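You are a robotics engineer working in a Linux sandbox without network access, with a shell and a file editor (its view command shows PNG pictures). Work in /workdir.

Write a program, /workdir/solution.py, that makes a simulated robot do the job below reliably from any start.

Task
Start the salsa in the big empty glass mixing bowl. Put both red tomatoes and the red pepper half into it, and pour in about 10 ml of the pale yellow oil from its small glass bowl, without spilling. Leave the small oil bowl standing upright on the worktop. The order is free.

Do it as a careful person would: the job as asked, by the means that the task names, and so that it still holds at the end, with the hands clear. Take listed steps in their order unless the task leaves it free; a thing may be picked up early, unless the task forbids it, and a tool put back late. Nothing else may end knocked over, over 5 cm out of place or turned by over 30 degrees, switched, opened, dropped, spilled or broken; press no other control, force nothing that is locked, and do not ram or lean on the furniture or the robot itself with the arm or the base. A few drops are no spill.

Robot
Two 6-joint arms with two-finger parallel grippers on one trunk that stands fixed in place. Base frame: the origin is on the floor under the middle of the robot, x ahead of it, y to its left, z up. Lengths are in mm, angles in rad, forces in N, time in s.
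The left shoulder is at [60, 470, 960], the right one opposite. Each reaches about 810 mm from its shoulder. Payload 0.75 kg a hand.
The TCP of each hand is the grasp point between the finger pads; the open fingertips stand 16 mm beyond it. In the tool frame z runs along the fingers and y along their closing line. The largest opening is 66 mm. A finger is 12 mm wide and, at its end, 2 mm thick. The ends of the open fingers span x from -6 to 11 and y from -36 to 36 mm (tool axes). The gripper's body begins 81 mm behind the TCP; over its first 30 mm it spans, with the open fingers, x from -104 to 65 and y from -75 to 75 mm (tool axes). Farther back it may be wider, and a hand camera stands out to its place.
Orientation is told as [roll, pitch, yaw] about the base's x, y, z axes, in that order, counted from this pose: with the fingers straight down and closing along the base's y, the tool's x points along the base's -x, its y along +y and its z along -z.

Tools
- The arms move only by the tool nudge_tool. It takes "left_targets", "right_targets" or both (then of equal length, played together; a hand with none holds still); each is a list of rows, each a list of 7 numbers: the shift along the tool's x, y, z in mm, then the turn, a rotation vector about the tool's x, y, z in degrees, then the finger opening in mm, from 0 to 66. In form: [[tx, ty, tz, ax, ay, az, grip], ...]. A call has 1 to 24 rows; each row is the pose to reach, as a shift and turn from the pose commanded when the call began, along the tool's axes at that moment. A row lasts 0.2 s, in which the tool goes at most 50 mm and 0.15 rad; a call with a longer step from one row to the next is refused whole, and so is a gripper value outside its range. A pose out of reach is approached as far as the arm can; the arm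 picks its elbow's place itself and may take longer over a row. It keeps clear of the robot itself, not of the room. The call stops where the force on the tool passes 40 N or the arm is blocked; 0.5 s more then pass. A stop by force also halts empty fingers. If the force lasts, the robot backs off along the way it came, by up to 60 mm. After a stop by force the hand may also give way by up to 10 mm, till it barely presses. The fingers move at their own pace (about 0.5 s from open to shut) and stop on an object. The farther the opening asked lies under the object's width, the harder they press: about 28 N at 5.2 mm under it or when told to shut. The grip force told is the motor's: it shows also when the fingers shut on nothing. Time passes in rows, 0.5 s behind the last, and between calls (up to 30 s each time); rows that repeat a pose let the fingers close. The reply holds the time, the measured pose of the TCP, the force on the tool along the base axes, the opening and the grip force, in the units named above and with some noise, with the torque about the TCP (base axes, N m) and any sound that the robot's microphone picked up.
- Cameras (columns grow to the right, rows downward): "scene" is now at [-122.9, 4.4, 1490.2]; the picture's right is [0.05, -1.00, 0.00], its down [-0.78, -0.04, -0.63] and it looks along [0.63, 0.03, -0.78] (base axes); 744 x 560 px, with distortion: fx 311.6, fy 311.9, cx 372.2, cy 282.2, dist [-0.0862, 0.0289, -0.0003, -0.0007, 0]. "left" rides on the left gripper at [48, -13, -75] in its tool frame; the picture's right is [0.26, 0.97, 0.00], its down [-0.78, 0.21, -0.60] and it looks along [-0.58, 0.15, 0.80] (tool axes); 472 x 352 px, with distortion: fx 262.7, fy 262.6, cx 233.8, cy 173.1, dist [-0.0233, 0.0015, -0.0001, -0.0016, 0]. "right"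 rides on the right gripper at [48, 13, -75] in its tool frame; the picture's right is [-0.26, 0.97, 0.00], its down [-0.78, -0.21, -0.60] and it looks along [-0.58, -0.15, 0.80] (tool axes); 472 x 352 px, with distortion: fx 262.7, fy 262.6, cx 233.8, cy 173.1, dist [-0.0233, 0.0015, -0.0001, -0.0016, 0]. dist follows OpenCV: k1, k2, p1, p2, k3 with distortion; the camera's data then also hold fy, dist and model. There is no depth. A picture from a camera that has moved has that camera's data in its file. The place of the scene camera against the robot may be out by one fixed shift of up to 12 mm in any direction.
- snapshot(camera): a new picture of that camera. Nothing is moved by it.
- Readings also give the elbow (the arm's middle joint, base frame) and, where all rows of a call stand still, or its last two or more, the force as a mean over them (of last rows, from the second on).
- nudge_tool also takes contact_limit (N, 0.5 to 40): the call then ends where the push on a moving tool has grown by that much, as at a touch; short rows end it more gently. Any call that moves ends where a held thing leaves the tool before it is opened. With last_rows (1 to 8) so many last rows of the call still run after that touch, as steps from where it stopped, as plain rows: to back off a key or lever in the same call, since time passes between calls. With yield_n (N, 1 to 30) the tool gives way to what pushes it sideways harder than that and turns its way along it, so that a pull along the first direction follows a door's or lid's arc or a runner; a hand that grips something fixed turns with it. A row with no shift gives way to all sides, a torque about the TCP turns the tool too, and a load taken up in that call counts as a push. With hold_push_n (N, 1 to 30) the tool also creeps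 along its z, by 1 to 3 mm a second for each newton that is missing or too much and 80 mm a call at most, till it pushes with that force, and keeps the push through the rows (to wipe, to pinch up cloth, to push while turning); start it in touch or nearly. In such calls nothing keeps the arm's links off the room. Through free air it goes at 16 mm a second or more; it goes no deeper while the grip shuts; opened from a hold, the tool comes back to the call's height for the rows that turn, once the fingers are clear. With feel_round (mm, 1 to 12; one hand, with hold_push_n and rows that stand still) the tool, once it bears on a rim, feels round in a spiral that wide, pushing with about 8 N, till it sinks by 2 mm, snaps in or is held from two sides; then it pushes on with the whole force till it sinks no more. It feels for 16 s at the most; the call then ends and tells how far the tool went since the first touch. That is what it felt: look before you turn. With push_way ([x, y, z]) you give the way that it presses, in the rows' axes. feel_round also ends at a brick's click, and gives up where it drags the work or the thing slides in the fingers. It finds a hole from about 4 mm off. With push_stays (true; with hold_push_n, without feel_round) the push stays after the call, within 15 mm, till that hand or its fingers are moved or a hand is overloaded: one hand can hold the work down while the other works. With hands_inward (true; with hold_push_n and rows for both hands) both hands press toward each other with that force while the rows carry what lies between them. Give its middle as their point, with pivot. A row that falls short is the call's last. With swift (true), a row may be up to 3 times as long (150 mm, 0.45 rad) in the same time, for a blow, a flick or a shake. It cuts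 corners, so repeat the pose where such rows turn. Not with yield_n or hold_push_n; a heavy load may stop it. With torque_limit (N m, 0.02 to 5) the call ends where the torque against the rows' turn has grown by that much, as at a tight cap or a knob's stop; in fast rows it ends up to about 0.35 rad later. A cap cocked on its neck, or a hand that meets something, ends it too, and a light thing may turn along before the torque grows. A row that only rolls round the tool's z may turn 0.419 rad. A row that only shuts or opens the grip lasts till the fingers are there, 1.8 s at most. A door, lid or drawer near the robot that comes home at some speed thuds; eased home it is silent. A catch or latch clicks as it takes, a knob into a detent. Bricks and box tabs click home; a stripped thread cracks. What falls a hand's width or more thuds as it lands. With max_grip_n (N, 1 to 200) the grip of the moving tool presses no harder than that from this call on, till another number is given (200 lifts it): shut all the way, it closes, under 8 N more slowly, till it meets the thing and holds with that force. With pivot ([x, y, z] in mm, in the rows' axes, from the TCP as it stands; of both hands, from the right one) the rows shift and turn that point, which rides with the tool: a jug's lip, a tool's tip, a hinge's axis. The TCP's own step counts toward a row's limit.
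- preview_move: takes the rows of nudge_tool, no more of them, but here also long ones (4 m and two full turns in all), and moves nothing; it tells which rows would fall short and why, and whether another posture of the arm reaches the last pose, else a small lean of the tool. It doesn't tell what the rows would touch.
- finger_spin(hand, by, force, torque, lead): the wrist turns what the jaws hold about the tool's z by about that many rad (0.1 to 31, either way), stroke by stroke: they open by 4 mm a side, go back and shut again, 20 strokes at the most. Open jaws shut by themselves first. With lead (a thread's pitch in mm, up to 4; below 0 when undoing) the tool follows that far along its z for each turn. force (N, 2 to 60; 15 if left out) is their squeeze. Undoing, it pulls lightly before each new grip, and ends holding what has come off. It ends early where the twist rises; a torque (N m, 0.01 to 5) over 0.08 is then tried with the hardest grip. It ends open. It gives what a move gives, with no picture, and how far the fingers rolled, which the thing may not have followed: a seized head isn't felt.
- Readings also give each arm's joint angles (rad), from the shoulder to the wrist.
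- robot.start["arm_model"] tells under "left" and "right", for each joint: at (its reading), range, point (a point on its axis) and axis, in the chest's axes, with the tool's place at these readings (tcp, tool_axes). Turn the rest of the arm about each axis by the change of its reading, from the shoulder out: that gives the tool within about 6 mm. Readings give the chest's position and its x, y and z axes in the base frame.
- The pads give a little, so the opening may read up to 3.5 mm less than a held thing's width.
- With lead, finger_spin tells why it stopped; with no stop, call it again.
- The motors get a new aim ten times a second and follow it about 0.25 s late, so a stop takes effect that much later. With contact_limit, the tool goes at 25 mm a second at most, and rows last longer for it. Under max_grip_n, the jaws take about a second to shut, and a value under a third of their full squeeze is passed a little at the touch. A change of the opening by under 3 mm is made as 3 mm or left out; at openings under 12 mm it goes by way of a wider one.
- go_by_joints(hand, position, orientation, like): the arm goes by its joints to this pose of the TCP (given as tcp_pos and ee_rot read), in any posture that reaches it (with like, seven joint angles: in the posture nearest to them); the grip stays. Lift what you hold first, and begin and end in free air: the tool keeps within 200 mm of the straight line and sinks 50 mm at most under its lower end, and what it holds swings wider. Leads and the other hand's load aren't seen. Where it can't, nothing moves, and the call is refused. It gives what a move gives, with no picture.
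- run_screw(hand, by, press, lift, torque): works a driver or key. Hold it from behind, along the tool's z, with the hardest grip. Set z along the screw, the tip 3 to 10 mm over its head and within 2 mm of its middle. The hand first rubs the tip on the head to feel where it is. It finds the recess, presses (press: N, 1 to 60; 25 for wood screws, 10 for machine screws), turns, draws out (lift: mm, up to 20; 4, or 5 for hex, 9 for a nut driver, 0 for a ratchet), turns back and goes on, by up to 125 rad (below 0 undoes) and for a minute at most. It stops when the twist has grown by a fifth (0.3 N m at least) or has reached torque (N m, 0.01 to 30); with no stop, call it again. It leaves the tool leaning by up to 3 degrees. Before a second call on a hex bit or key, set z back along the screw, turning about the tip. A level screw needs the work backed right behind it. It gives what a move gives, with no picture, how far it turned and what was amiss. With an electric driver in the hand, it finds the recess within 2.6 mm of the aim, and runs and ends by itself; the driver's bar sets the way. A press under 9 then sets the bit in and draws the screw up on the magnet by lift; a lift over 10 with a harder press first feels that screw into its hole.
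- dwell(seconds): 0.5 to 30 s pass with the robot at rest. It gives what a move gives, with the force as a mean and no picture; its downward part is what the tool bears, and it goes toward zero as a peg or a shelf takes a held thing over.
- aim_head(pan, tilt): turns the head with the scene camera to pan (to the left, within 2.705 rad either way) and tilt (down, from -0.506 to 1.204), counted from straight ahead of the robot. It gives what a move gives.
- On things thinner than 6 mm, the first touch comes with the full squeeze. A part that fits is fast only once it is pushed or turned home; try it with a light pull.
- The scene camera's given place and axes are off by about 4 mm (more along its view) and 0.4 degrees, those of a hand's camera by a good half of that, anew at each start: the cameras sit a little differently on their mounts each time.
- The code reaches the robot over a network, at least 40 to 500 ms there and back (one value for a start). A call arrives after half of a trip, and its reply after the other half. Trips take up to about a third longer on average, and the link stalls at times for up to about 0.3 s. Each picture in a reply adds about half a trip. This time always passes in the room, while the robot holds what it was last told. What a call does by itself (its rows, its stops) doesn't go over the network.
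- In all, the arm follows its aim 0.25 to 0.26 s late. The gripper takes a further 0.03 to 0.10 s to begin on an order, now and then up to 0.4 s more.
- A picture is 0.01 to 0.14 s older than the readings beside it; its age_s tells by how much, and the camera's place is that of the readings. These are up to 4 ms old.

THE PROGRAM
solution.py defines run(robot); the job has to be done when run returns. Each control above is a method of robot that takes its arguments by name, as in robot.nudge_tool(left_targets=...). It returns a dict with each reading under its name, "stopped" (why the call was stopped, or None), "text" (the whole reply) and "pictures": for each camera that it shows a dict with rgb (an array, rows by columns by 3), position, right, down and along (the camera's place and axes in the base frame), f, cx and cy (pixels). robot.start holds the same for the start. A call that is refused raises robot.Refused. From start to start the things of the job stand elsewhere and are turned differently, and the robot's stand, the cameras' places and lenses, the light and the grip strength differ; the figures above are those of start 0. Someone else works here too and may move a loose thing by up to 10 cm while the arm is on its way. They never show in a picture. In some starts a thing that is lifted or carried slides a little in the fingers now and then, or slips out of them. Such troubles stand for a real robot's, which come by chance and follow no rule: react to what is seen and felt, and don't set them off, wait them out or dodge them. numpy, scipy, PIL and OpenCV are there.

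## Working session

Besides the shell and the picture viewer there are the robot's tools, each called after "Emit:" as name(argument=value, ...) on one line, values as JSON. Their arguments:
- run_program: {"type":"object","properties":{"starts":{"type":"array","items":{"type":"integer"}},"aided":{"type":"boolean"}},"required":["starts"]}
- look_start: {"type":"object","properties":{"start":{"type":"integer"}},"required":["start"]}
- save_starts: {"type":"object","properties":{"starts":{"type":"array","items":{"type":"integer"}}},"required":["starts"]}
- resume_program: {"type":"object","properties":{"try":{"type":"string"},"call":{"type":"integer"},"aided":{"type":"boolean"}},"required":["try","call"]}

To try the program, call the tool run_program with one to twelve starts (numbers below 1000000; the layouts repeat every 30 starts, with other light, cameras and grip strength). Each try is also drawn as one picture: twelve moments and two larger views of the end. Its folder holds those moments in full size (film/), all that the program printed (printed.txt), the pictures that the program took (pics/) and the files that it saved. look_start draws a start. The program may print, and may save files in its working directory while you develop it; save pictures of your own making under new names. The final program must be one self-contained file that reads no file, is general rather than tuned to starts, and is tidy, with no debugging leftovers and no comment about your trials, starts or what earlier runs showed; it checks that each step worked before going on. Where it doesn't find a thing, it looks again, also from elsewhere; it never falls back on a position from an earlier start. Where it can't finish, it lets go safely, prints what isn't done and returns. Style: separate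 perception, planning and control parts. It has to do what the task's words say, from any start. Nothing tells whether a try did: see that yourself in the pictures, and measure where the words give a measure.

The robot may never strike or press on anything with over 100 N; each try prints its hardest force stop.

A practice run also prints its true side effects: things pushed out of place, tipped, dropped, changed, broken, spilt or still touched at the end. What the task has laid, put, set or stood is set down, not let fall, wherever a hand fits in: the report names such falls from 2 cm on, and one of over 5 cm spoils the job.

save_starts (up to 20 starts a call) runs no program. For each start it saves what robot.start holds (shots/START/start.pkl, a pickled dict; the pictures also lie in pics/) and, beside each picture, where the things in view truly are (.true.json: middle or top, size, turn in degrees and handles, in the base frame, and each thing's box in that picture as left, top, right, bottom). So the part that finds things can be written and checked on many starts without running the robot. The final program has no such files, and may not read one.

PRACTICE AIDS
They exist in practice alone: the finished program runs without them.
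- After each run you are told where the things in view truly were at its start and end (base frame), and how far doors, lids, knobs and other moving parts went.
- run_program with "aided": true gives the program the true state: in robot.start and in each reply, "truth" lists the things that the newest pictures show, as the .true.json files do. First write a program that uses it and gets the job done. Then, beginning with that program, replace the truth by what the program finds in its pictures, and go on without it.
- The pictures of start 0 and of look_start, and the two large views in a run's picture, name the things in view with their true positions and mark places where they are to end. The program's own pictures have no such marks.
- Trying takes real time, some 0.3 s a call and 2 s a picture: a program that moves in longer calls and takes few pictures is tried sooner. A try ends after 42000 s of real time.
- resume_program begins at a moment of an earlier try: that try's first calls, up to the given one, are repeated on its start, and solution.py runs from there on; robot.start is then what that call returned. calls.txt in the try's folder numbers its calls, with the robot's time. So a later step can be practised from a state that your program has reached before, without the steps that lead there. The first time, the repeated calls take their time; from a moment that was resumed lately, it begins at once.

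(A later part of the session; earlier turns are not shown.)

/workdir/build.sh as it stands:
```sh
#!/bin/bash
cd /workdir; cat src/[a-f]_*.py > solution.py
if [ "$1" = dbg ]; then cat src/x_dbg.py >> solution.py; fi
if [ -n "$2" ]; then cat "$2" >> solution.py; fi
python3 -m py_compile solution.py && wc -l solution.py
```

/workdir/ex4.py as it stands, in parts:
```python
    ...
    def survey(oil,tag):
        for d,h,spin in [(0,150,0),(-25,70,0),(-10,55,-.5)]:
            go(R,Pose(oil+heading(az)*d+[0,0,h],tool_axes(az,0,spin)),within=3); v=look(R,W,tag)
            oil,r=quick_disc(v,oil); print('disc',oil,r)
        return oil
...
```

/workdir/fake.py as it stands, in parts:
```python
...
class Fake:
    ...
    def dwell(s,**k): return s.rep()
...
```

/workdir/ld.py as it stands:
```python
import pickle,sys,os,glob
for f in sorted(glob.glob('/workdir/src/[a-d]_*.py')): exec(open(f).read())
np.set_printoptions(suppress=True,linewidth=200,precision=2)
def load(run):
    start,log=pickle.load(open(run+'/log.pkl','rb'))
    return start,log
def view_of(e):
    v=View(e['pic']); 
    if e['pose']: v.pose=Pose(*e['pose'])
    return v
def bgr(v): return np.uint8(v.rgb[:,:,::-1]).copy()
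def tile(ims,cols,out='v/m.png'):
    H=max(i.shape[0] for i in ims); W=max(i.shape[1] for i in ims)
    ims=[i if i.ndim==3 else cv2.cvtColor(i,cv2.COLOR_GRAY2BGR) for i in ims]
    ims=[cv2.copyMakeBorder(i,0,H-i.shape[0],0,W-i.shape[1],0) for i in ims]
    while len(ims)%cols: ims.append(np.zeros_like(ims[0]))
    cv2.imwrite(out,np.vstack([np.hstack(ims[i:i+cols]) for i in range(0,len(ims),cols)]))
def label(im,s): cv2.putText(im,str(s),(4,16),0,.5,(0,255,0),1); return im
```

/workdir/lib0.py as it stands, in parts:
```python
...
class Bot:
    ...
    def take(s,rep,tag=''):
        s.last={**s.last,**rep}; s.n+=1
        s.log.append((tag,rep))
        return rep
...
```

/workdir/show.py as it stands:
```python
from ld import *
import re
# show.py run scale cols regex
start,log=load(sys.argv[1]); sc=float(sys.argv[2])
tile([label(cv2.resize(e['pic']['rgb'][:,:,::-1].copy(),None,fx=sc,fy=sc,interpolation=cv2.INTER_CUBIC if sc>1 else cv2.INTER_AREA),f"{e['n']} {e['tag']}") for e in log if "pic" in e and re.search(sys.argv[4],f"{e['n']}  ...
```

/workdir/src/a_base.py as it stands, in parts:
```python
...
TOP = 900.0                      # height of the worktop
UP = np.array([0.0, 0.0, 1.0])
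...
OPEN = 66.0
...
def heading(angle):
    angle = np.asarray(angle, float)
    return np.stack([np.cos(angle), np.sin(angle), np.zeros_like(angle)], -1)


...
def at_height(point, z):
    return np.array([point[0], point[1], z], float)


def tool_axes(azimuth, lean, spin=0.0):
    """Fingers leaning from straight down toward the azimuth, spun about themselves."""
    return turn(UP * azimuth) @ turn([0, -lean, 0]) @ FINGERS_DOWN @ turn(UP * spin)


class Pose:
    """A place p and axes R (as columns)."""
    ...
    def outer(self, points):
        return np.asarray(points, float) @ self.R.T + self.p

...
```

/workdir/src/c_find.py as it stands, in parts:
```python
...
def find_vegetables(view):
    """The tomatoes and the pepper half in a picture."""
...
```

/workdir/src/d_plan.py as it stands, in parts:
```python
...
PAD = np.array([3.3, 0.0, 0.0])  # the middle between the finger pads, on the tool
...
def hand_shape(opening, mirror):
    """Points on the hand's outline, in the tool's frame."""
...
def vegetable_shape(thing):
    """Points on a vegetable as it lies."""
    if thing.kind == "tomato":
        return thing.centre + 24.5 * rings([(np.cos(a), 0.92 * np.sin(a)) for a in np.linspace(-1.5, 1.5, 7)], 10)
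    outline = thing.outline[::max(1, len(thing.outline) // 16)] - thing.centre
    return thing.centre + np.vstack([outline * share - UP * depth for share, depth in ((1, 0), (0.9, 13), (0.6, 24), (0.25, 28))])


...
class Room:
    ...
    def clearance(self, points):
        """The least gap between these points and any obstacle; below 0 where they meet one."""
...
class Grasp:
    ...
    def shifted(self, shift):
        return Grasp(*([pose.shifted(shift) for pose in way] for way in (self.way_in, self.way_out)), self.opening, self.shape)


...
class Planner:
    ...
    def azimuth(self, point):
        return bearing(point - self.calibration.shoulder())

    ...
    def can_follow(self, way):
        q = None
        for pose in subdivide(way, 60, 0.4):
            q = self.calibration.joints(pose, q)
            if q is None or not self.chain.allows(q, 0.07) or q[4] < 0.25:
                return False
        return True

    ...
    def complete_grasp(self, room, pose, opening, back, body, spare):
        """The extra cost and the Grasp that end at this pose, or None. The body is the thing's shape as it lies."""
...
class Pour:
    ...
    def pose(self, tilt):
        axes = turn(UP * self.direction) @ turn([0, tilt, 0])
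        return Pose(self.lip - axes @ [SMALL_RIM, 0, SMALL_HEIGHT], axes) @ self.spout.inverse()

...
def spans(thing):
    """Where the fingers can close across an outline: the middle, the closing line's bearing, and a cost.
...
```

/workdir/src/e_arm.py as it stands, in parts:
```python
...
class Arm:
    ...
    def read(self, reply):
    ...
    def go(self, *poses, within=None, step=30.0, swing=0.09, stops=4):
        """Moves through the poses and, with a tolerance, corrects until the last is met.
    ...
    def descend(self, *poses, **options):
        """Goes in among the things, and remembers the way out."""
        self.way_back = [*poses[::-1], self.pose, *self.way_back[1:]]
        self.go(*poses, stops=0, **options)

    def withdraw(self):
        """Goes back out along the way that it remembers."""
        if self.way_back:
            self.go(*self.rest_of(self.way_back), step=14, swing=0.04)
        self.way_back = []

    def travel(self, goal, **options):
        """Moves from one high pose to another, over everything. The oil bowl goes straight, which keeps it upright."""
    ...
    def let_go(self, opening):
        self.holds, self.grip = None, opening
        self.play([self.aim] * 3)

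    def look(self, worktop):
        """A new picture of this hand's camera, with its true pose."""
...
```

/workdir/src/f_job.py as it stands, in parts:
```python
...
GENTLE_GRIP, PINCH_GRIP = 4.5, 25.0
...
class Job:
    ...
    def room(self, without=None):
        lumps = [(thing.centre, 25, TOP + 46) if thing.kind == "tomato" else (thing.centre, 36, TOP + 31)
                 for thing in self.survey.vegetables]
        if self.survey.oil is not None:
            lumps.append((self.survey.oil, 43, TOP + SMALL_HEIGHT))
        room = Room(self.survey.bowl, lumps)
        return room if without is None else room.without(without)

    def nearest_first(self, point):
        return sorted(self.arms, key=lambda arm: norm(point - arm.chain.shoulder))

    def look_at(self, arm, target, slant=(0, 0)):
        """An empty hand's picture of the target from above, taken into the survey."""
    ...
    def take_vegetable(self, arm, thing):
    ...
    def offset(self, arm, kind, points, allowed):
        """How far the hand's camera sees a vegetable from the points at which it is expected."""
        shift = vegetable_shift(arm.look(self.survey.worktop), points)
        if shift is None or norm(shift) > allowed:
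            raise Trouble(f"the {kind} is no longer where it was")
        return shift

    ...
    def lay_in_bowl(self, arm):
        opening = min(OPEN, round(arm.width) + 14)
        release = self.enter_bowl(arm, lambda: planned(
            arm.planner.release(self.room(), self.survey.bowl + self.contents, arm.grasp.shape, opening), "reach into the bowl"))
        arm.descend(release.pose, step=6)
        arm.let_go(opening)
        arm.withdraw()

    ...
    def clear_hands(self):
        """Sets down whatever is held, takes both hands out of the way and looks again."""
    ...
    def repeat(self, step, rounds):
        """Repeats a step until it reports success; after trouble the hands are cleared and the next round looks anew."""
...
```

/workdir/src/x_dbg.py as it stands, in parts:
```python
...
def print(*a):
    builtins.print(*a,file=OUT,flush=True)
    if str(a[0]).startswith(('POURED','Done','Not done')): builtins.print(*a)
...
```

```bash
cd /workdir; cat > xp.py <<'E'

def flip(job):
    thing=[t for t in job.survey.vegetables if t.kind!='tomato'][0]
    arm=job.nearest_first(thing.centre)[0]
    view=job.look_at(arm,thing.centre)
    thing=[t for t in find_vegetables(view) if t.kind!='tomato'][0]
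    az=arm.planner.azimuth(thing.centre); room=job.room(without=thing.centre)
    best=None
    for middle,angle,cost in sorted(spans(thing),key=lambda s:s[2]+8*np.cos(s[1]-az)**2)[:20]:
        for fl in (0,np.pi):
            a=angle+fl-np.pi/2
            if np.cos(a-az)<0: continue
            R0=tool_axes(a,-0.6); R1=tool_axes(a,1.2)
            g=arm.planner.complete_grasp(room,Pose(middle-R0@PAD,R0),OPEN,52,vegetable_shape(thing),np.inf)
            end=Pose(at_height(middle,TOP+45),R1)
            if g and not best and arm.planner.can_follow([g[1].way_out[-1],end.shifted(70*UP),end]): best=g[1],end
    grasp,end=best
    arm.travel(grasp.way_in[0]); arm.descend(grasp.way_in[1],step=16,within=2)
    grasp=grasp.shifted(job.offset(arm,thing.kind,grasp.pose.outer(grasp.shape),8))
    arm.descend(grasp.pose,step=8,within=1.5); arm.take(thing.kind,grasp,GENTLE_GRIP,25,OPEN-1)
    arm.way_back=grasp.way_out; arm.withdraw()
    arm.go(end.shifted(70*UP),step=15,swing=.06); arm.descend(end,step=8); arm.let_go(OPEN); arm.withdraw()
    job.clear_hands()
def pepper(job):
    for k in range(3):
        thing=[t for t in job.survey.vegetables if t.kind!='tomato' or t.centre[1]<0][0]
        arm=job.nearest_first(thing.centre)[0]
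        try:
            job.take_vegetable(arm,thing)
            w=[arm.width]
            arm.look(job.survey.worktop)
            arm.read(job.robot.dwell(seconds=8)); w.append(arm.width)
            print('POURED widths',arm.held_width,w)
            job.lay_in_bowl(arm)
            break
        except Trouble as t:
            print('POURED',t); job.clear_hands()
def _run(robot):
    job=Job(robot)
    job.repeat(job.get_bearings,2)
    flip(job); print('POURED flipped at',robot.n)
    pepper(job)
E
./build.sh dbg xp.py
```

```text
1709 solution.py
```

Emit:
run_program(starts=[26,10,28])

```text
start 26: the program crashed; ended at 10 s after 9 calls; force stops 0; side effects: none; picture: runs/079_start26/film.png
truly, at the start (base frame, mm): tomato middle [452.0, 254.0, 923.0]; glass mixing bowl middle [494.0, -7.0, 949.0], turned 102.0 degrees; tomato middle [552.0, 197.0, 921.0]; red pepper half middle [451.0, -300.0, 916.0], turned -23.0 degrees; oil bowl middle [614.0, -215.0, 919.0], turned 103.0 degrees; speckled worktop top [840.0, 0.0, 900.0], turned -90.0 degrees; teaspoon middle [560.0, 700.0, 907.0], turned -82.0 degrees
truly, at the end (base frame, mm): tomato middle [452.0, 254.0, 923.0]; glass mixing bowl middle [494.0, -7.0, 949.0], turned 102.0 degrees; tomato middle [552.0, 197.0, 921.0]; red pepper half middle [451.0, -300.0, 916.0], turned -23.0 degrees; oil bowl middle [614.0, -215.0, 919.0], turned 103.0 degrees; speckled worktop top [840.0, 0.0, 900.0], turned -90.0 degrees; pepper bowl middle [787.0, -158.0, 937.0], turned -90.0 degrees; stock cube middle [779.0, -95.0, 923.0], turned -90.0 degrees; teaspoon middle [560.0, 700.0, 907.0], turned -82.0 degrees
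Traceback (most recent call last):
  File "solution.py", line 1649, in run
    try: _run(robot)
         ~~~~^^^^^^^
  File "solution.py", line 1708, in _run
    flip(job); print('POURED flipped at',robot.n)
    ~~~~^^^^^
  File "solution.py", line 1684, in flip
    grasp,end=best
    ^^^^^^^^^
TypeError: cannot unpack non-iterable NoneType object

start 10: the program crashed; ended at 8 s after 8 calls; force stops 0; side effects: none; picture: runs/079_start10/film.png
truly, at the start (base frame, mm): tomato middle [421.0, 200.0, 923.0]; glass mixing bowl middle [460.0, -30.0, 949.0], turned 5.0 degrees; tomato middle [544.0, 203.0, 921.0]; red pepper half middle [415.0, -296.0, 916.0], turned 7.0 degrees; oil bowl middle [520.0, -236.0, 919.0], turned -91.0 degrees; speckled worktop top [740.0, -50.0, 900.0], turned -90.0 degrees; teaspoon middle [460.0, 650.0, 907.0], turned -82.0 degrees; pastry brush middle [540.0, 670.0, 906.0], turned -75.0 degrees
truly, at the end (base frame, mm): tomato middle [421.0, 200.0, 923.0]; glass mixing bowl middle [460.0, -30.0, 949.0], turned 5.0 degrees; tomato middle [544.0, 203.0, 921.0]; red pepper half middle [415.0, -296.0, 916.0], turned 7.0 degrees; oil bowl middle [520.0, -236.0, 919.0], turned -91.0 degrees; speckled worktop top [740.0, -50.0, 900.0], turned -90.0 degrees; pepper bowl middle [687.0, -208.0, 937.0], turned -90.0 degrees; stock cube middle [679.0, -144.0, 923.0], turned -90.0 degrees; teaspoon middle [460.0, 650.0, 907.0], turned -82.0 degrees; paprika bowl middle [746.0, -143.0, 937.0], turned -90.0 degrees; chopping board middle [748.0, -100.0, 909.0], turned -78.0 degrees; pastry brush middle [540.0, 670.0, 906.0], turned -75.0 degrees; yellow pepper half middle [757.0, -51.0, 933.0], turned -162.0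 degrees; salt bowl middle [827.0, -173.0, 937.0], turned -90.0 degrees; spring onion middle [747.0, -20.0, 922.0], turned -152.0 degrees; spring onion middle [735.0, -6.0, 922.0], turned -159.0 degrees
Traceback (most recent call last):
  File "solution.py", line 1649, in run
    try: _run(robot)
         ~~~~^^^^^^^
  File "solution.py", line 1708, in _run
    flip(job); print('POURED flipped at',robot.n)
    ~~~~^^^^^
  File "solution.py", line 1684, in flip
    grasp,end=best
    ^^^^^^^^^
TypeError: cannot unpack non-iterable NoneType object

start 28: the program ran to its end; ended at 96 s after 46 calls; force stops 0; side effects: none; picture: runs/079_start28/film.png
truly, at the start (base frame, mm): tomato middle [382.0, 246.0, 923.0]; glass mixing bowl middle [412.0, -38.0, 949.0], turned 28.0 degrees; tomato middle [477.0, 215.0, 921.0]; red pepper half middle [339.0, -320.0, 916.0], turned -88.0 degrees; oil bowl middle [481.0, -351.0, 919.0], turned 61.0 degrees; speckled worktop top [740.0, -50.0, 900.0], turned -90.0 degrees; teaspoon middle [460.0, 650.0, 907.0], turned -82.0 degrees; pastry brush middle [540.0, 670.0, 906.0], turned -75.0 degrees
truly, at the end (base frame, mm): tomato middle [382.0, 246.0, 923.0]; glass mixing bowl middle [412.0, -38.0, 949.0], turned 28.0 degrees; tomato middle [477.0, 215.0, 921.0]; red pepper half middle [403.0, -1.0, 923.0], turned -102.0 degrees; oil bowl middle [481.0, -351.0, 919.0], turned 61.0 degrees; stock cube middle [679.0, -145.0, 923.0], turned -90.0 degrees; teaspoon middle [460.0, 650.0, 907.0], turned -82.0 degrees; spring onion middle [731.0, 17.0, 923.0], turned -162.0 degrees; pepper bowl middle [687.0, -208.0, 937.0], turned -90.0 degrees; spring onion middle [735.0, -6.0, 922.0], turned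 -159.0 degrees; yellow pepper half middle [757.0, -51.0, 933.0], turned -162.0 degrees; paprika bowl middle [746.0, -143.0, 937.0], turned -90.0 degrees; chopping board middle [748.0, -100.0, 909.0], turned -78.0 degrees; pastry brush middle [540.0, 670.0, 906.0], turned -75.0 degrees; sea bream middle [762.0, 148.0, 920.0]
truly, parts that move: right middle cupboard door turns from 0 (shut) to 108 (open) degrees: 0 at the start, 0 to 0 on the way, 0 at the end
POURED flipped at 25
POURED widths 57.0 [57.0, 57.0]
```

```bash
cd /workdir; python3 show.py runs/079_start28 0.8 4 '^\d+ (look_at|offset|take_vegetable|$)'; grep -v look runs/079_start28/log.txt | cut -c1-160 | tail -32
```

```text
   survey True bowl [410. -36.] oil [ 482. -350.] [('pep', 337, -317), ('tom', 380, 249), ('tom', 475, 218)]
   survey True bowl [410. -36.] oil [ 482. -350.] [('pep', 341, -319), ('tom', 380, 249), ('tom', 475, 218)]
[10 15s] go  r [ 369. -314. 1032.] lean 0.60 sp 85 calls 1 err [-1.3  3.5  1.4] [0.2 0.3 0.5] w 66.1 F 19
[11 17s] go  r [ 369. -314.  967.] lean 0.60 sp 112 calls 1 err [ 1.3 -0.6  1.2] [ 0.  -0.2 -0.3] w 66.1 F 7
   vegetable_shift [2. 0. 0.]
[15 23s] go  r [ 343. -324.  924.] lean 0.60 sp 153 calls 3 err [-0.5  0.1  0. ] [-0.   0.2 -0.2] w 66.1 F 8
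[16] TAKE pepper half 56.2 5.0
[17 27s] go  r [ 343. -324. 1041.] lean 0.60 sp 108 calls 1 err [-0.6  0.6 -1.6] [ 0.4 -0.2  0.1] w 56.2 F 8
[19 35s] go  r [ 339. -324. 1015.] lean 1.20 sp 418 calls 2 err [-0.4 -0.2  2.6] [ 0.9 -0.3 -0.2] w 56.2 F 7
[20 39s] go  r [ 339. -324.  945.] lean 1.20 sp 455 calls 1 err [0.5 1.1 1.5] [-0.2 -0.3 -0. ] w 56.2 F 9
[21] LETGO 56.2 -> 66.1
[22 43s] go  r [ 338. -325. 1018.] lean 1.21 sp 419 calls 1 err [-0.5 -0.7  3.5] [ 0.6 -0.7  0.3] w 66.1 F 7
[24 49s] go park r [ 300. -470. 1160.] lean 0.00 sp 138 calls 2 err [ 1.3  1.7 -1.3] [1.3 0.3 1.4] w 66.1 F 14
   survey True bowl [410. -36.] oil [ 482. -350.] [('pep', 370, -305), ('tom', 380, 249), ('tom', 475, 218)]
POURED flipped at 25
   survey True bowl [410. -36.] oil [ 478. -348.] [('pep', 373, -308), ('tom', 381, 249), ('tom', 475, 218)]
[29 57s] go take_vegetable r [ 376. -308. 1034.] lean 0.00 sp 154 calls 1 err [-2.3  2.1 -4.8] [-0.2  1.2  0.6] w 66.1 F 17
[30 59s] go take_vegetable r [ 376. -308.  978.] lean 0.00 sp 184 calls 1 err [-0.2  0.8  1.4] [ 0.  -0.1  0. ] w 66.1 F 7
   vegetable_shift [0. 0. 0.]
[32 62s] go take_vegetable r [ 376. -308.  926.] lean 0.00 sp 210 calls 1 err [-0.4  0.2  1. ] [ 0.  -0.   0.2] w 66.1 F 6
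   vegetable_shift [-1.  0.  0.]
[34] TAKE pepper half 57.0 4.4
[35 68s] go take_vegetable r [ 376. -308. 1043.] lean 0.00 sp 149 calls 1 err [-0.5 -1.  -1.6] [-0.3  0.4 -0.2] w 57.0 F 10
POURED widths 57.0 [57.0, 57.0]
   release fall 2 at [-5. 34. 22.]
[39 84s] go enter_bowl r [ 376.  -38. 1045.] lean 0.30 sp 46 calls 2 err [-0.1  0.9 -1. ] [-0.1 -0.5 -0.1] w 57.0 F 23
   survey True bowl [408. -36.] oil [ 482. -350.] [('tom', 381, 249), ('tom', 475, 218)]
[42 88s] go enter_bowl r [398. -11. 971.] lean 0.30 sp 43 calls 1 err [-0.9  0.1  0.4] [-0.3  0.1  0.3] w 57.0 F 18
   survey True bowl [408. -36.] oil [ 482. -350.] [('tom', 381, 249), ('tom', 475, 218)]
[44 91s] go lay_in_bowl r [405.  -2. 936.] lean 0.30 sp 45 calls 1 err [-1.7  1.  -0.8] [-0.1  0.1  0. ] w 57.0 F 7
[45] LETGO 57.0 -> 66.1
[46 96s] go lay_in_bowl r [ 378.  -39. 1046.] lean 0.30 sp 44 calls 1 err [ 1.6 -0.2 -6.1] [-0.8  0.1 -0.2] w 66.1 F 8
```

View /workdir/v/m.png

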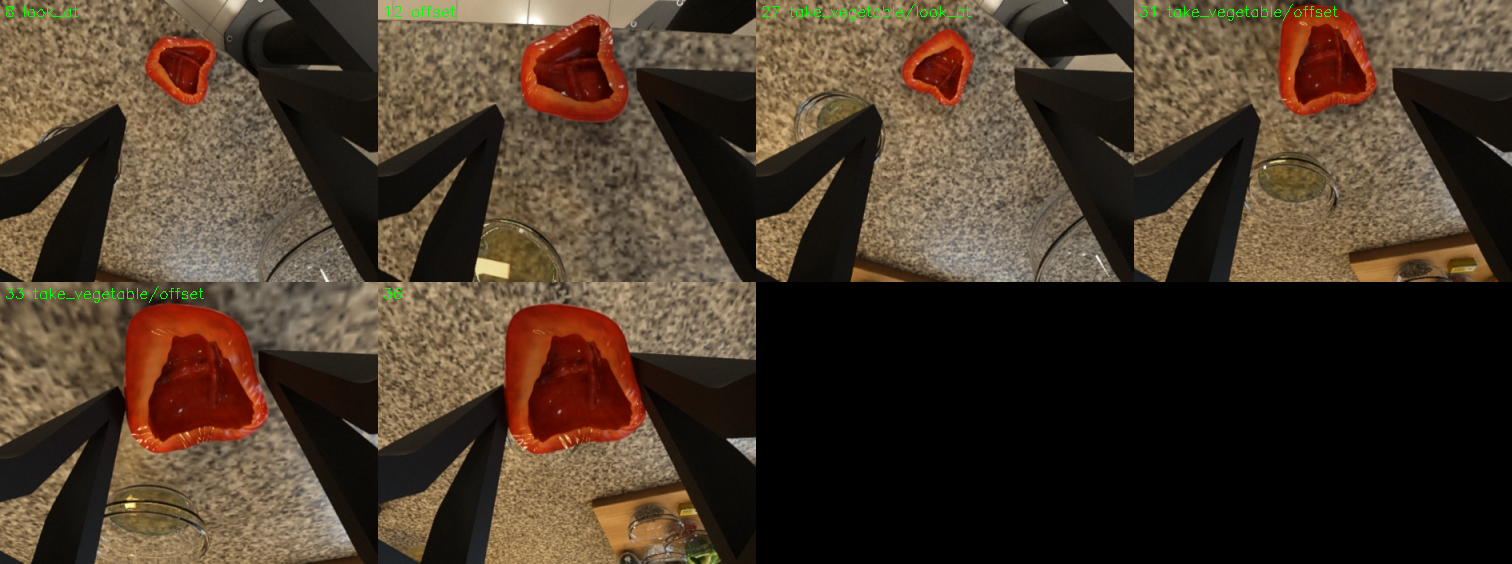

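```bash
cd /workdir; python3 - <<'E'
s=open('xp.py').read()
s=s.replace("R0=tool_axes(a,-0.6); R1=tool_axes(a,1.2)","R0=tool_axes(a,-0.85); R1=tool_axes(a,1.5)")
s=s.replace("end=Pose(at_height(middle,TOP+45),R1)","end=Pose(at_height(middle+40*heading(az),TOP+max(45,8-(hand_shape(OPEN,arm.mirror)@R1.T)[:,2].min())),R1)")
s=s.replace("    grasp,end=best\n","    if not best: return False\n    grasp,end=best\n").replace("    job.clear_hands()\ndef pepper","    job.clear_hands(); return True\ndef pepper")
s=s.replace("    flip(job); print('POURED flipped at',robot.n)\n","    if not flip(job): return\n    print('POURED flipped at',robot.n)\n")
open('xp.py','w').write(s)
E
./build.sh dbg xp.py
```

```text
1711 solution.py
```

Emit:
run_program(starts=[28,27])

```text
start 28: the program ran to its end; ended at 11 s after 9 calls; force stops 0; side effects: none; picture: runs/080_start28/film.png
truly, at the start (base frame, mm): tomato middle [382.0, 246.0, 923.0]; glass mixing bowl middle [412.0, -38.0, 949.0], turned 28.0 degrees; tomato middle [477.0, 215.0, 921.0]; red pepper half middle [339.0, -320.0, 916.0], turned -88.0 degrees; oil bowl middle [481.0, -351.0, 919.0], turned 61.0 degrees; speckled worktop top [740.0, -50.0, 900.0], turned -90.0 degrees; teaspoon middle [460.0, 650.0, 907.0], turned -82.0 degrees; pastry brush middle [540.0, 670.0, 906.0], turned -75.0 degrees
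truly, at the end (base frame, mm): tomato middle [382.0, 246.0, 923.0]; glass mixing bowl middle [412.0, -38.0, 949.0], turned 28.0 degrees; tomato middle [477.0, 215.0, 921.0]; red pepper half middle [339.0, -320.0, 916.0], turned -88.0 degrees; oil bowl middle [481.0, -351.0, 919.0], turned 61.0 degrees; speckled worktop top [740.0, -50.0, 900.0], turned -90.0 degrees; teaspoon middle [460.0, 650.0, 907.0], turned -82.0 degrees; pepper bowl middle [687.0, -208.0, 937.0], turned -90.0 degrees; stock cube middle [679.0, -145.0, 923.0], turned -90.0 degrees; pastry brush middle [540.0, 670.0, 906.0], turned -75.0 degrees; paprika bowl middle [746.0, -143.0, 937.0], turned -90.0 degrees

start 27: the program ran to its end; ended at 10 s after 8 calls; force stops 0; side effects: none; picture: runs/080_start27/film.png
truly, at the start (base frame, mm): tomato middle [470.0, 243.0, 923.0]; glass mixing bowl middle [413.0, -58.0, 949.0], turned -80.0 degrees; tomato middle [547.0, 240.0, 921.0]; red pepper half middle [347.0, -274.0, 916.0], turned 126.0 degrees; oil bowl middle [481.0, -354.0, 919.0], turned -114.0 degrees; speckled worktop top [740.0, -50.0, 900.0], turned -90.0 degrees; teaspoon middle [460.0, 650.0, 907.0], turned -82.0 degrees; pastry brush middle [540.0, 670.0, 906.0], turned -75.0 degrees
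truly, at the end (base frame, mm): tomato middle [470.0, 243.0, 923.0]; glass mixing bowl middle [413.0, -58.0, 949.0], turned -80.0 degrees; tomato middle [547.0, 240.0, 921.0]; red pepper half middle [347.0, -274.0, 916.0], turned 126.0 degrees; oil bowl middle [481.0, -354.0, 919.0], turned -114.0 degrees; speckled worktop top [740.0, -50.0, 900.0], turned -90.0 degrees; teaspoon middle [460.0, 650.0, 907.0], turned -82.0 degrees; pepper bowl middle [687.0, -208.0, 937.0], turned -90.0 degrees; stock cube middle [679.0, -144.0, 923.0], turned -90.0 degrees; pastry brush middle [540.0, 670.0, 906.0], turned -75.0 degrees; paprika bowl middle [746.0, -143.0, 937.0], turned -90.0 degrees; chopping board middle [748.0, -100.0, 909.0], turned -78.0 degrees
```

```bash
cd /workdir; python3 - <<'E'
s=open('xp.py').read()
a=s.index("    best=None"); b=s.index("    if not best")
s=s[:a]+'''    def find():
        for l0,l1 in sorted([(l0,l1) for l0 in (.6,.7,.8,.9) for l1 in (1.2,1.3,1.4,1.5,1.6)],key=lambda l:-sum(l)):
            for middle,angle,cost in sorted(spans(thing),key=lambda s:s[2])[:12]:
                for fl in (0,np.pi):
                    a=angle+fl-np.pi/2; R0=tool_axes(a,-l0)
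                    g=arm.planner.complete_grasp(room,Pose(middle-R0@PAD,R0),OPEN,52,vegetable_shape(thing),np.inf)
                    if not g: continue
                    for da in (0,.5,-.5,1,-1):
                        R1=tool_axes(a+da,l1); hand=hand_shape(OPEN,arm.mirror)
                        end=Pose(at_height(middle+[40,0,0],TOP+max(45,8-(hand@R1.T)[:,2].min())),R1)
                        if room.clearance(end.outer(hand))>5 and arm.planner.can_follow([g[1].way_out[-1],end.shifted(70*UP),end]):
                            print('POURED leans',l0,l1,end.p); return g[1],end
    best=find()
'''+s[b:]
open('xp.py','w').write(s)
E
./build.sh dbg xp.py
```

```text
1715 solution.py
```

Emit:
run_program(starts=[28,27])

```text
start 28: the program ran to its end; ended at 120 s after 58 calls; force stops 0; side effects: none; picture: runs/081_start28/film.png
truly, at the start (base frame, mm): tomato middle [382.0, 246.0, 923.0]; glass mixing bowl middle [412.0, -38.0, 949.0], turned 28.0 degrees; tomato middle [477.0, 215.0, 921.0]; red pepper half middle [339.0, -320.0, 916.0], turned -88.0 degrees; oil bowl middle [481.0, -351.0, 919.0], turned 61.0 degrees; speckled worktop top [740.0, -50.0, 900.0], turned -90.0 degrees; teaspoon middle [460.0, 650.0, 907.0], turned -82.0 degrees; pastry brush middle [540.0, 670.0, 906.0], turned -75.0 degrees
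truly, at the end (base frame, mm): tomato middle [382.0, 246.0, 923.0]; glass mixing bowl middle [412.0, -38.0, 949.0], turned 28.0 degrees; tomato middle [477.0, 215.0, 921.0]; red pepper half middle [401.0, 5.0, 925.0], turned -102.0 degrees; oil bowl middle [481.0, -351.0, 919.0], turned 61.0 degrees; stock cube middle [679.0, -145.0, 923.0], turned -90.0 degrees; teaspoon middle [460.0, 650.0, 907.0], turned -82.0 degrees; spring onion middle [731.0, 17.0, 923.0], turned -162.0 degrees; pepper bowl middle [687.0, -208.0, 937.0], turned -90.0 degrees; spring onion middle [735.0, -6.0, 922.0], turned -159.0 degrees; yellow pepper half middle [757.0, -51.0, 933.0], turned -162.0 degrees; paprika bowl middle [746.0, -143.0, 937.0], turned -90.0 degrees; chopping board middle [748.0, -100.0, 909.0], turned -78.0 degrees; pastry brush middle [540.0, 670.0, 906.0], turned -75.0 degrees; sea bream middle [762.0, 148.0, 920.0]
truly, parts that move: right middle cupboard door turns from 0 (shut) to 108 (open) degrees: 0 at the start, 0 to 0 on the way, 0 at the end
POURED leans 0.8 1.6 [ 382.24 -316.33  972.66]
POURED flipped at 23
POURED the pepper half is no longer where it was
POURED widths 57.8 [57.8, 57.8]

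start 27: the program ran to its end; ended at 101 s after 44 calls; force stops 0; side effects: none; picture: runs/081_start27/film.png
truly, at the start (base frame, mm): tomato middle [470.0, 243.0, 923.0]; glass mixing bowl middle [413.0, -58.0, 949.0], turned -80.0 degrees; tomato middle [547.0, 240.0, 921.0]; red pepper half middle [347.0, -274.0, 916.0], turned 126.0 degrees; oil bowl middle [481.0, -354.0, 919.0], turned -114.0 degrees; speckled worktop top [740.0, -50.0, 900.0], turned -90.0 degrees; teaspoon middle [460.0, 650.0, 907.0], turned -82.0 degrees; pastry brush middle [540.0, 670.0, 906.0], turned -75.0 degrees
truly, at the end (base frame, mm): tomato middle [470.0, 243.0, 923.0]; glass mixing bowl middle [413.0, -58.0, 949.0], turned -80.0 degrees; tomato middle [547.0, 240.0, 921.0]; red pepper half middle [404.0, -23.0, 923.0], turned -15.0 degrees; oil bowl middle [481.0, -354.0, 919.0], turned -114.0 degrees; speckled worktop top [740.0, -50.0, 900.0], turned -90.0 degrees; teaspoon middle [460.0, 650.0, 907.0], turned -82.0 degrees; spring onion middle [731.0, 17.0, 923.0], turned -162.0 degrees; pepper bowl middle [687.0, -208.0, 937.0], turned -90.0 degrees; spring onion middle [735.0, -6.0, 922.0], turned -159.0 degrees; spring onion middle [747.0, -20.0, 922.0], turned -152.0 degrees; yellow pepper half middle [757.0, -51.0, 933.0], turned -162.0 degrees; paprika bowl middle [746.0, -143.0, 937.0], turned -90.0 degrees; chopping board middle [748.0, -100.0, 909.0], turned -78.0 degrees; pastry brush middle [540.0, 670.0, 906.0], turned -75.0 degrees; sea bream middle [762.0, 148.0, 920.0]
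truly, parts that move: right middle cupboard door turns from 0 (shut) to 108 (open) degrees: 0 at the start, 0 to 0 on the way, 0 at the end
POURED leans 0.8 1.6 [ 371.13 -275.63  972.66]
POURED flipped at 22
POURED widths 58.0 [57.7, 57.7]
```

```bash
cd /workdir; python3 show.py runs/081_start28 0.6 7 '^\d+ (offset|take_vegetable|$)'; cp v/m.png v/a.png; python3 show.py runs/081_start27 0.6 7 '^\d+ (offset|take_vegetable|$)'; python3 -c "
import cv2,numpy as np
a,b=cv2.imread('v/a.png'),cv2.imread('v/m.png'); cv2.imwrite('v/m.png',np.vstack([a,b]))"; for s in 28 27; do grep -v look runs/081_start$s/log.txt | cut -c1-160 | sed -n '/flipped/,$p' | head -28; done
```

```text
POURED flipped at 23
   survey True bowl [408. -36.] oil [ 482. -350.] [('pep', 429, -268), ('tom', 381, 249), ('tom', 475, 218)]
[27 58s] go take_vegetable r [ 431. -257. 1034.] lean 0.15 sp 73 calls 1 err [-1.4 -0.  -0.1] [-0.2  0.2 -0.2] w 66.1 F 6
[29 62s] go take_vegetable r [ 431. -257.  977.] lean 0.15 sp 99 calls 2 err [ 0.2  1.2 -0.5] [-0.1 -0.  -0. ] w 66.1 F 9
   vegetable_shift None
POURED the pepper half is no longer where it was
[31 65s] go park r [ 430. -257. 1034.] lean 0.15 sp 74 calls 1 err [ 0.2  0.6 -4.6] [-0.3  0.3  0.5] w 66.1 F 8
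[32 68s] go park r [ 300. -470. 1160.] lean 0.00 sp 139 calls 1 err [-3.8 -1.   2.1] [ 0.7 -0.4 -0. ] w 66.1 F 14
   survey True bowl [408. -36.] oil [ 482. -350.] [('tom', 381, 249), ('tom', 476, 218), ('pep', 476, -220)]
   survey True bowl [408. -36.] oil [ 482. -350.] [('pep', 480, -220), ('tom', 380, 249), ('tom', 476, 218)]
[37 75s] go take_vegetable r [ 481. -224. 1034.] lean 0.00 sp 44 calls 1 err [1.3 1.  1.6] [ 0.2 -0.4  0.2] w 66.1 F 25
[38 77s] go take_vegetable r [ 482. -224.  978.] lean 0.00 sp 68 calls 1 err [0.6 1.3 0.6] [-0.1 -0.3 -0.1] w 66.1 F 7
   vegetable_shift [0. 1. 0.]
[41 81s] go take_vegetable r [ 482. -223.  926.] lean 0.00 sp 88 calls 2 err [-0.1  0.3 -0.1] [0.1 0.1 0.1] w 66.1 F 5
   vegetable_shift [-1. -1.  0.]
[43] TAKE pepper half 57.8 2.6
[44 86s] go take_vegetable r [ 476. -226. 1043.] lean 0.00 sp 46 calls 1 err [  0.1   1.  -13.8] [-0.8  1.4  0.1] w 57.8 F 13
POURED widths 57.8 [57.8, 57.8]
   release fall 2 at [-5. 34. 22.]
[48 105s] go enter_bowl r [ 377.  -37. 1045.] lean 0.30 sp 44 calls 2 err [1.7 2.1 0.3] [ 0.  -0.5 -0.4] w 55.5 F 18
   survey True bowl [408. -34.] oil [ 482. -350.] [('tom', 380, 249), ('tom', 476, 218)]
[54 113s] go enter_bowl r [399. -10. 970.] lean 0.30 sp 44 calls 4 err [ 0.4 -0.2 -2. ] [-0.2  0.   0.3] w 55.5 F 4
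   survey True bowl [408. -36.] oil [ 482. -350.] [('tom', 380, 249), ('tom', 476, 218)]
[56 116s] go lay_in_bowl r [405.  -2. 935.] lean 0.30 sp 46 calls 1 err [ 0.1 -0.1  2.9] [0.2 0.2 0. ] w 55.5 F 5
[57] LETGO 55.5 -> 66.1
[58 120s] go lay_in_bowl r [ 380.  -36. 1046.] lean 0.30 sp 42 calls 1 err [ 0.9  0.8 -7.3] [-0.8  0.5 -0. ] w 66.1 F 9
POURED flipped at 22
   survey True bowl [394. -62.] oil [ 458. -356.] [('pep', 388, -282), ('tom', 532, 233), ('tom', 457, 237)]
[26 60s] go take_vegetable r [ 391. -287. 1034.] lean 0.00 sp 122 calls 1 err [-0.6  1.3 -2.8] [-0.3  0.6  0.3] w 66.1 F 19
[28 63s] go take_vegetable r [ 391. -287.  978.] lean 0.00 sp 152 calls 2 err [ 0.4 -0.6 -0.3] [-0.   0.1 -0.5] w 66.1 F 7
   vegetable_shift [-2.  1.  0.]
[30 67s] go take_vegetable r [ 389. -286.  926.] lean 0.00 sp 178 calls 1 err [-0.4 -0.7 -0.5] [ 0.3 -0.3  0.1] w 66.1 F 6
   vegetable_shift [0. 0. 0.]
[32] TAKE pepper half 58.0 4.9
[33 72s] go take_vegetable r [ 389. -286. 1043.] lean 0.00 sp 119 calls 1 err [-0.7 -0.5 -1.1] [-0.1  0.1 -0.4] w 57.7 F 9
POURED widths 58.0 [57.7, 57.7]
   release fall 2 at [-5. 34. 22.]
[37 89s] go enter_bowl r [ 374.  -47. 1045.] lean 0.30 sp 44 calls 2 err [ 0.7  0.7 -2.4] [-0.5  0.  -0.1] w 57.7 F 24
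   survey True bowl [394. -60.] oil [ 462. -352.] [('tom', 532, 233), ('tom', 457, 237)]
[40 93s] go enter_bowl r [391. -28. 971.] lean 0.30 sp 55 calls 1 err [-0.3  0.3  0.1] [-0.2 -0.1  0.1] w 57.7 F 6
   survey True bowl [396. -60.] oil [ 462. -352.] [('tom', 532, 233), ('tom', 457, 237)]
[42 96s] go lay_in_bowl r [391. -28. 936.] lean 0.30 sp 67 calls 1 err [0.6 0.3 0.1] [0.1 0.  0.2] w 57.7 F 6
[43] LETGO 57.7 -> 65.5
[44 101s] go lay_in_bowl r [ 377.  -47. 1044.] lean 0.29 sp 43 calls 1 err [ 1.3 -0.9 -6.5] [-1.1  0.3 -0. ] w 65.5 F 8
```

View /workdir/v/m.png

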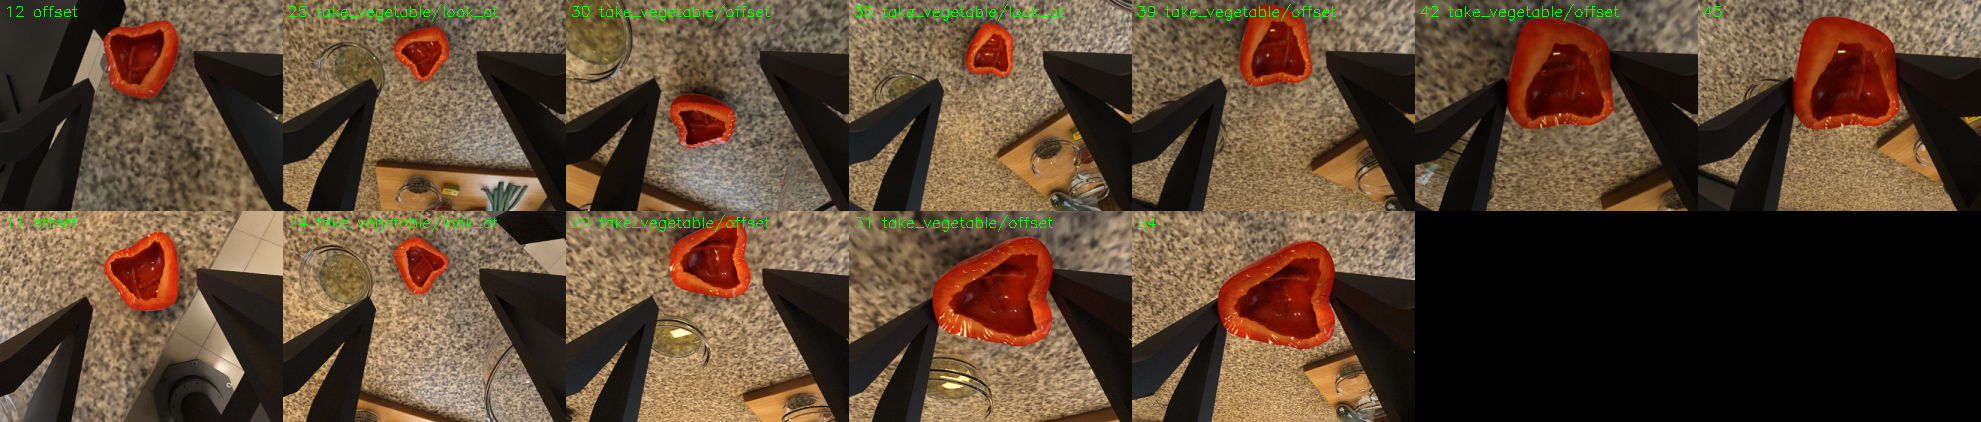

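```bash
cd /workdir; cp -r src src_v2; awk 'length>120{print FILENAME":"FNR":"$0}' src/[a-f]_*.py
```

```text
src/b_view.py:227:        H[:, 13:] = np.column_stack([(shown(self.x[13:] + step) - shown(self.x[13:])) / 1e-4 for step in 1e-4 * np.eye(6)])
src/c_find.py:49:    """The middle of the big bowl's foot, from the edges that run round its rim; or None. Where it was last is favoured."""
src/c_find.py:80:    """Roughly where a pale yellow disc lies on bare worktop, near where it was last and outside the given circles; or None."""
src/c_find.py:224:        expected = cv2.fillConvexPoly(np.zeros((2 * half + 1,) * 2, np.float32), cv2.convexHull(np.int32(outline + 0.5)), 1)
src/d_plan.py:19:    return np.vstack([radius * heading(np.arange(count) * 2 * np.pi / count) + height * UP for radius, height in levels])
src/d_plan.py:25:    finger = [(16, -1, 9, 36), (0, -7, 11, 41), (-20, -14, 17, 49), (-40, -21, 25, 59), (-55, -27, 29, 62), (-72, -23, 21, 60)]
src/d_plan.py:40:    return thing.centre + np.vstack([outline * share - UP * depth for share, depth in ((1, 0), (0.9, 13), (0.6, 24), (0.25, 28))])
src/d_plan.py:66:        gap = self.GAPS[np.clip(points[:, 2] - TOP + 0.5, 0, 299).astype(int), np.minimum(radius + 0.5, 299).astype(int)].min()
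src/d_plan.py:130:        return Grasp(*([pose.shifted(shift) for pose in way] for way in (self.way_in, self.way_out)), self.opening, self.shape)
src/d_plan.py:150:        self.axes = np.array([tool_axes(side, lean, side - twist) for side, lean in turns for twist in np.arange(-7, 8) * 0.39])
src/d_plan.py:249:                       for middle, angle, cost in spans(thing) for flip in (0, np.pi) for lean in np.arange(-0.9, 0.91, 0.15)]
src/d_plan.py:269:        costs = (falls / 8) ** 2 + 0.4 * self.strain(places, axes) + (norm(spots) / 60 if len(contents) else aside)[:, None] ** 2
src/d_plan.py:285:        costs = self.strain(spots - offer @ ball, offer) + other.strain(spots - take @ BALL, take) + norm(spots - spots[0]) / 60
src/d_plan.py:294:        """A Grasp, to be run backward, that lays a tomato on a free spot on this arm's side of the mixing bowl; or None."""
src/d_plan.py:339:        sides = [(side, ((abs(side) - 1.9) / 0.5) ** 2 + 1.5 * (side < 0)) for side in (1.55, 1.9, 2.3, 2.7, -1.55, -1.9, -2.3)]
src/d_plan.py:350:            strain += 0.5 * self.strain(spots[:, None] + [pose.p for pose in poses], np.array([pose.R for pose in poses]))
src/d_plan.py:378:        """One pose for each row: briskly over to the peak tilt and straight back, since a trickle clings to the glass."""
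src/d_plan.py:404:                cost = (max(width - 57, 0) / 2.5) ** 2 + (np.ptp(slopes) / 0.2) ** 2 + (slopes.sum() / 0.3) ** 2 + (shift / 5) ** 2
src/e_arm.py:95:        self.play(aims + aims[-1:] + (aims[-1:] + rows_between(aims[-1], self.settled) if self.holds == "oil bowl" else []))
src/e_arm.py:151:            self.go(*self.planner.crossing(self.q, goal, np.vstack([shape, self.grasp.shape])), step=22, swing=0.07, **options)
src/f_job.py:264:            arm.planner.release(self.room(), self.survey.bowl + self.contents, arm.grasp.shape, opening), "reach into the bowl"))
src/f_job.py:276:            sum(norm(thing.centre - place) < 40 for place in self.attempts) // 2, thing.kind != "tomato", thing.centre[0]))
src/f_job.py:302:        """Repeats a step until it reports success; after trouble the hands are cleared and the next round looks anew."""
```

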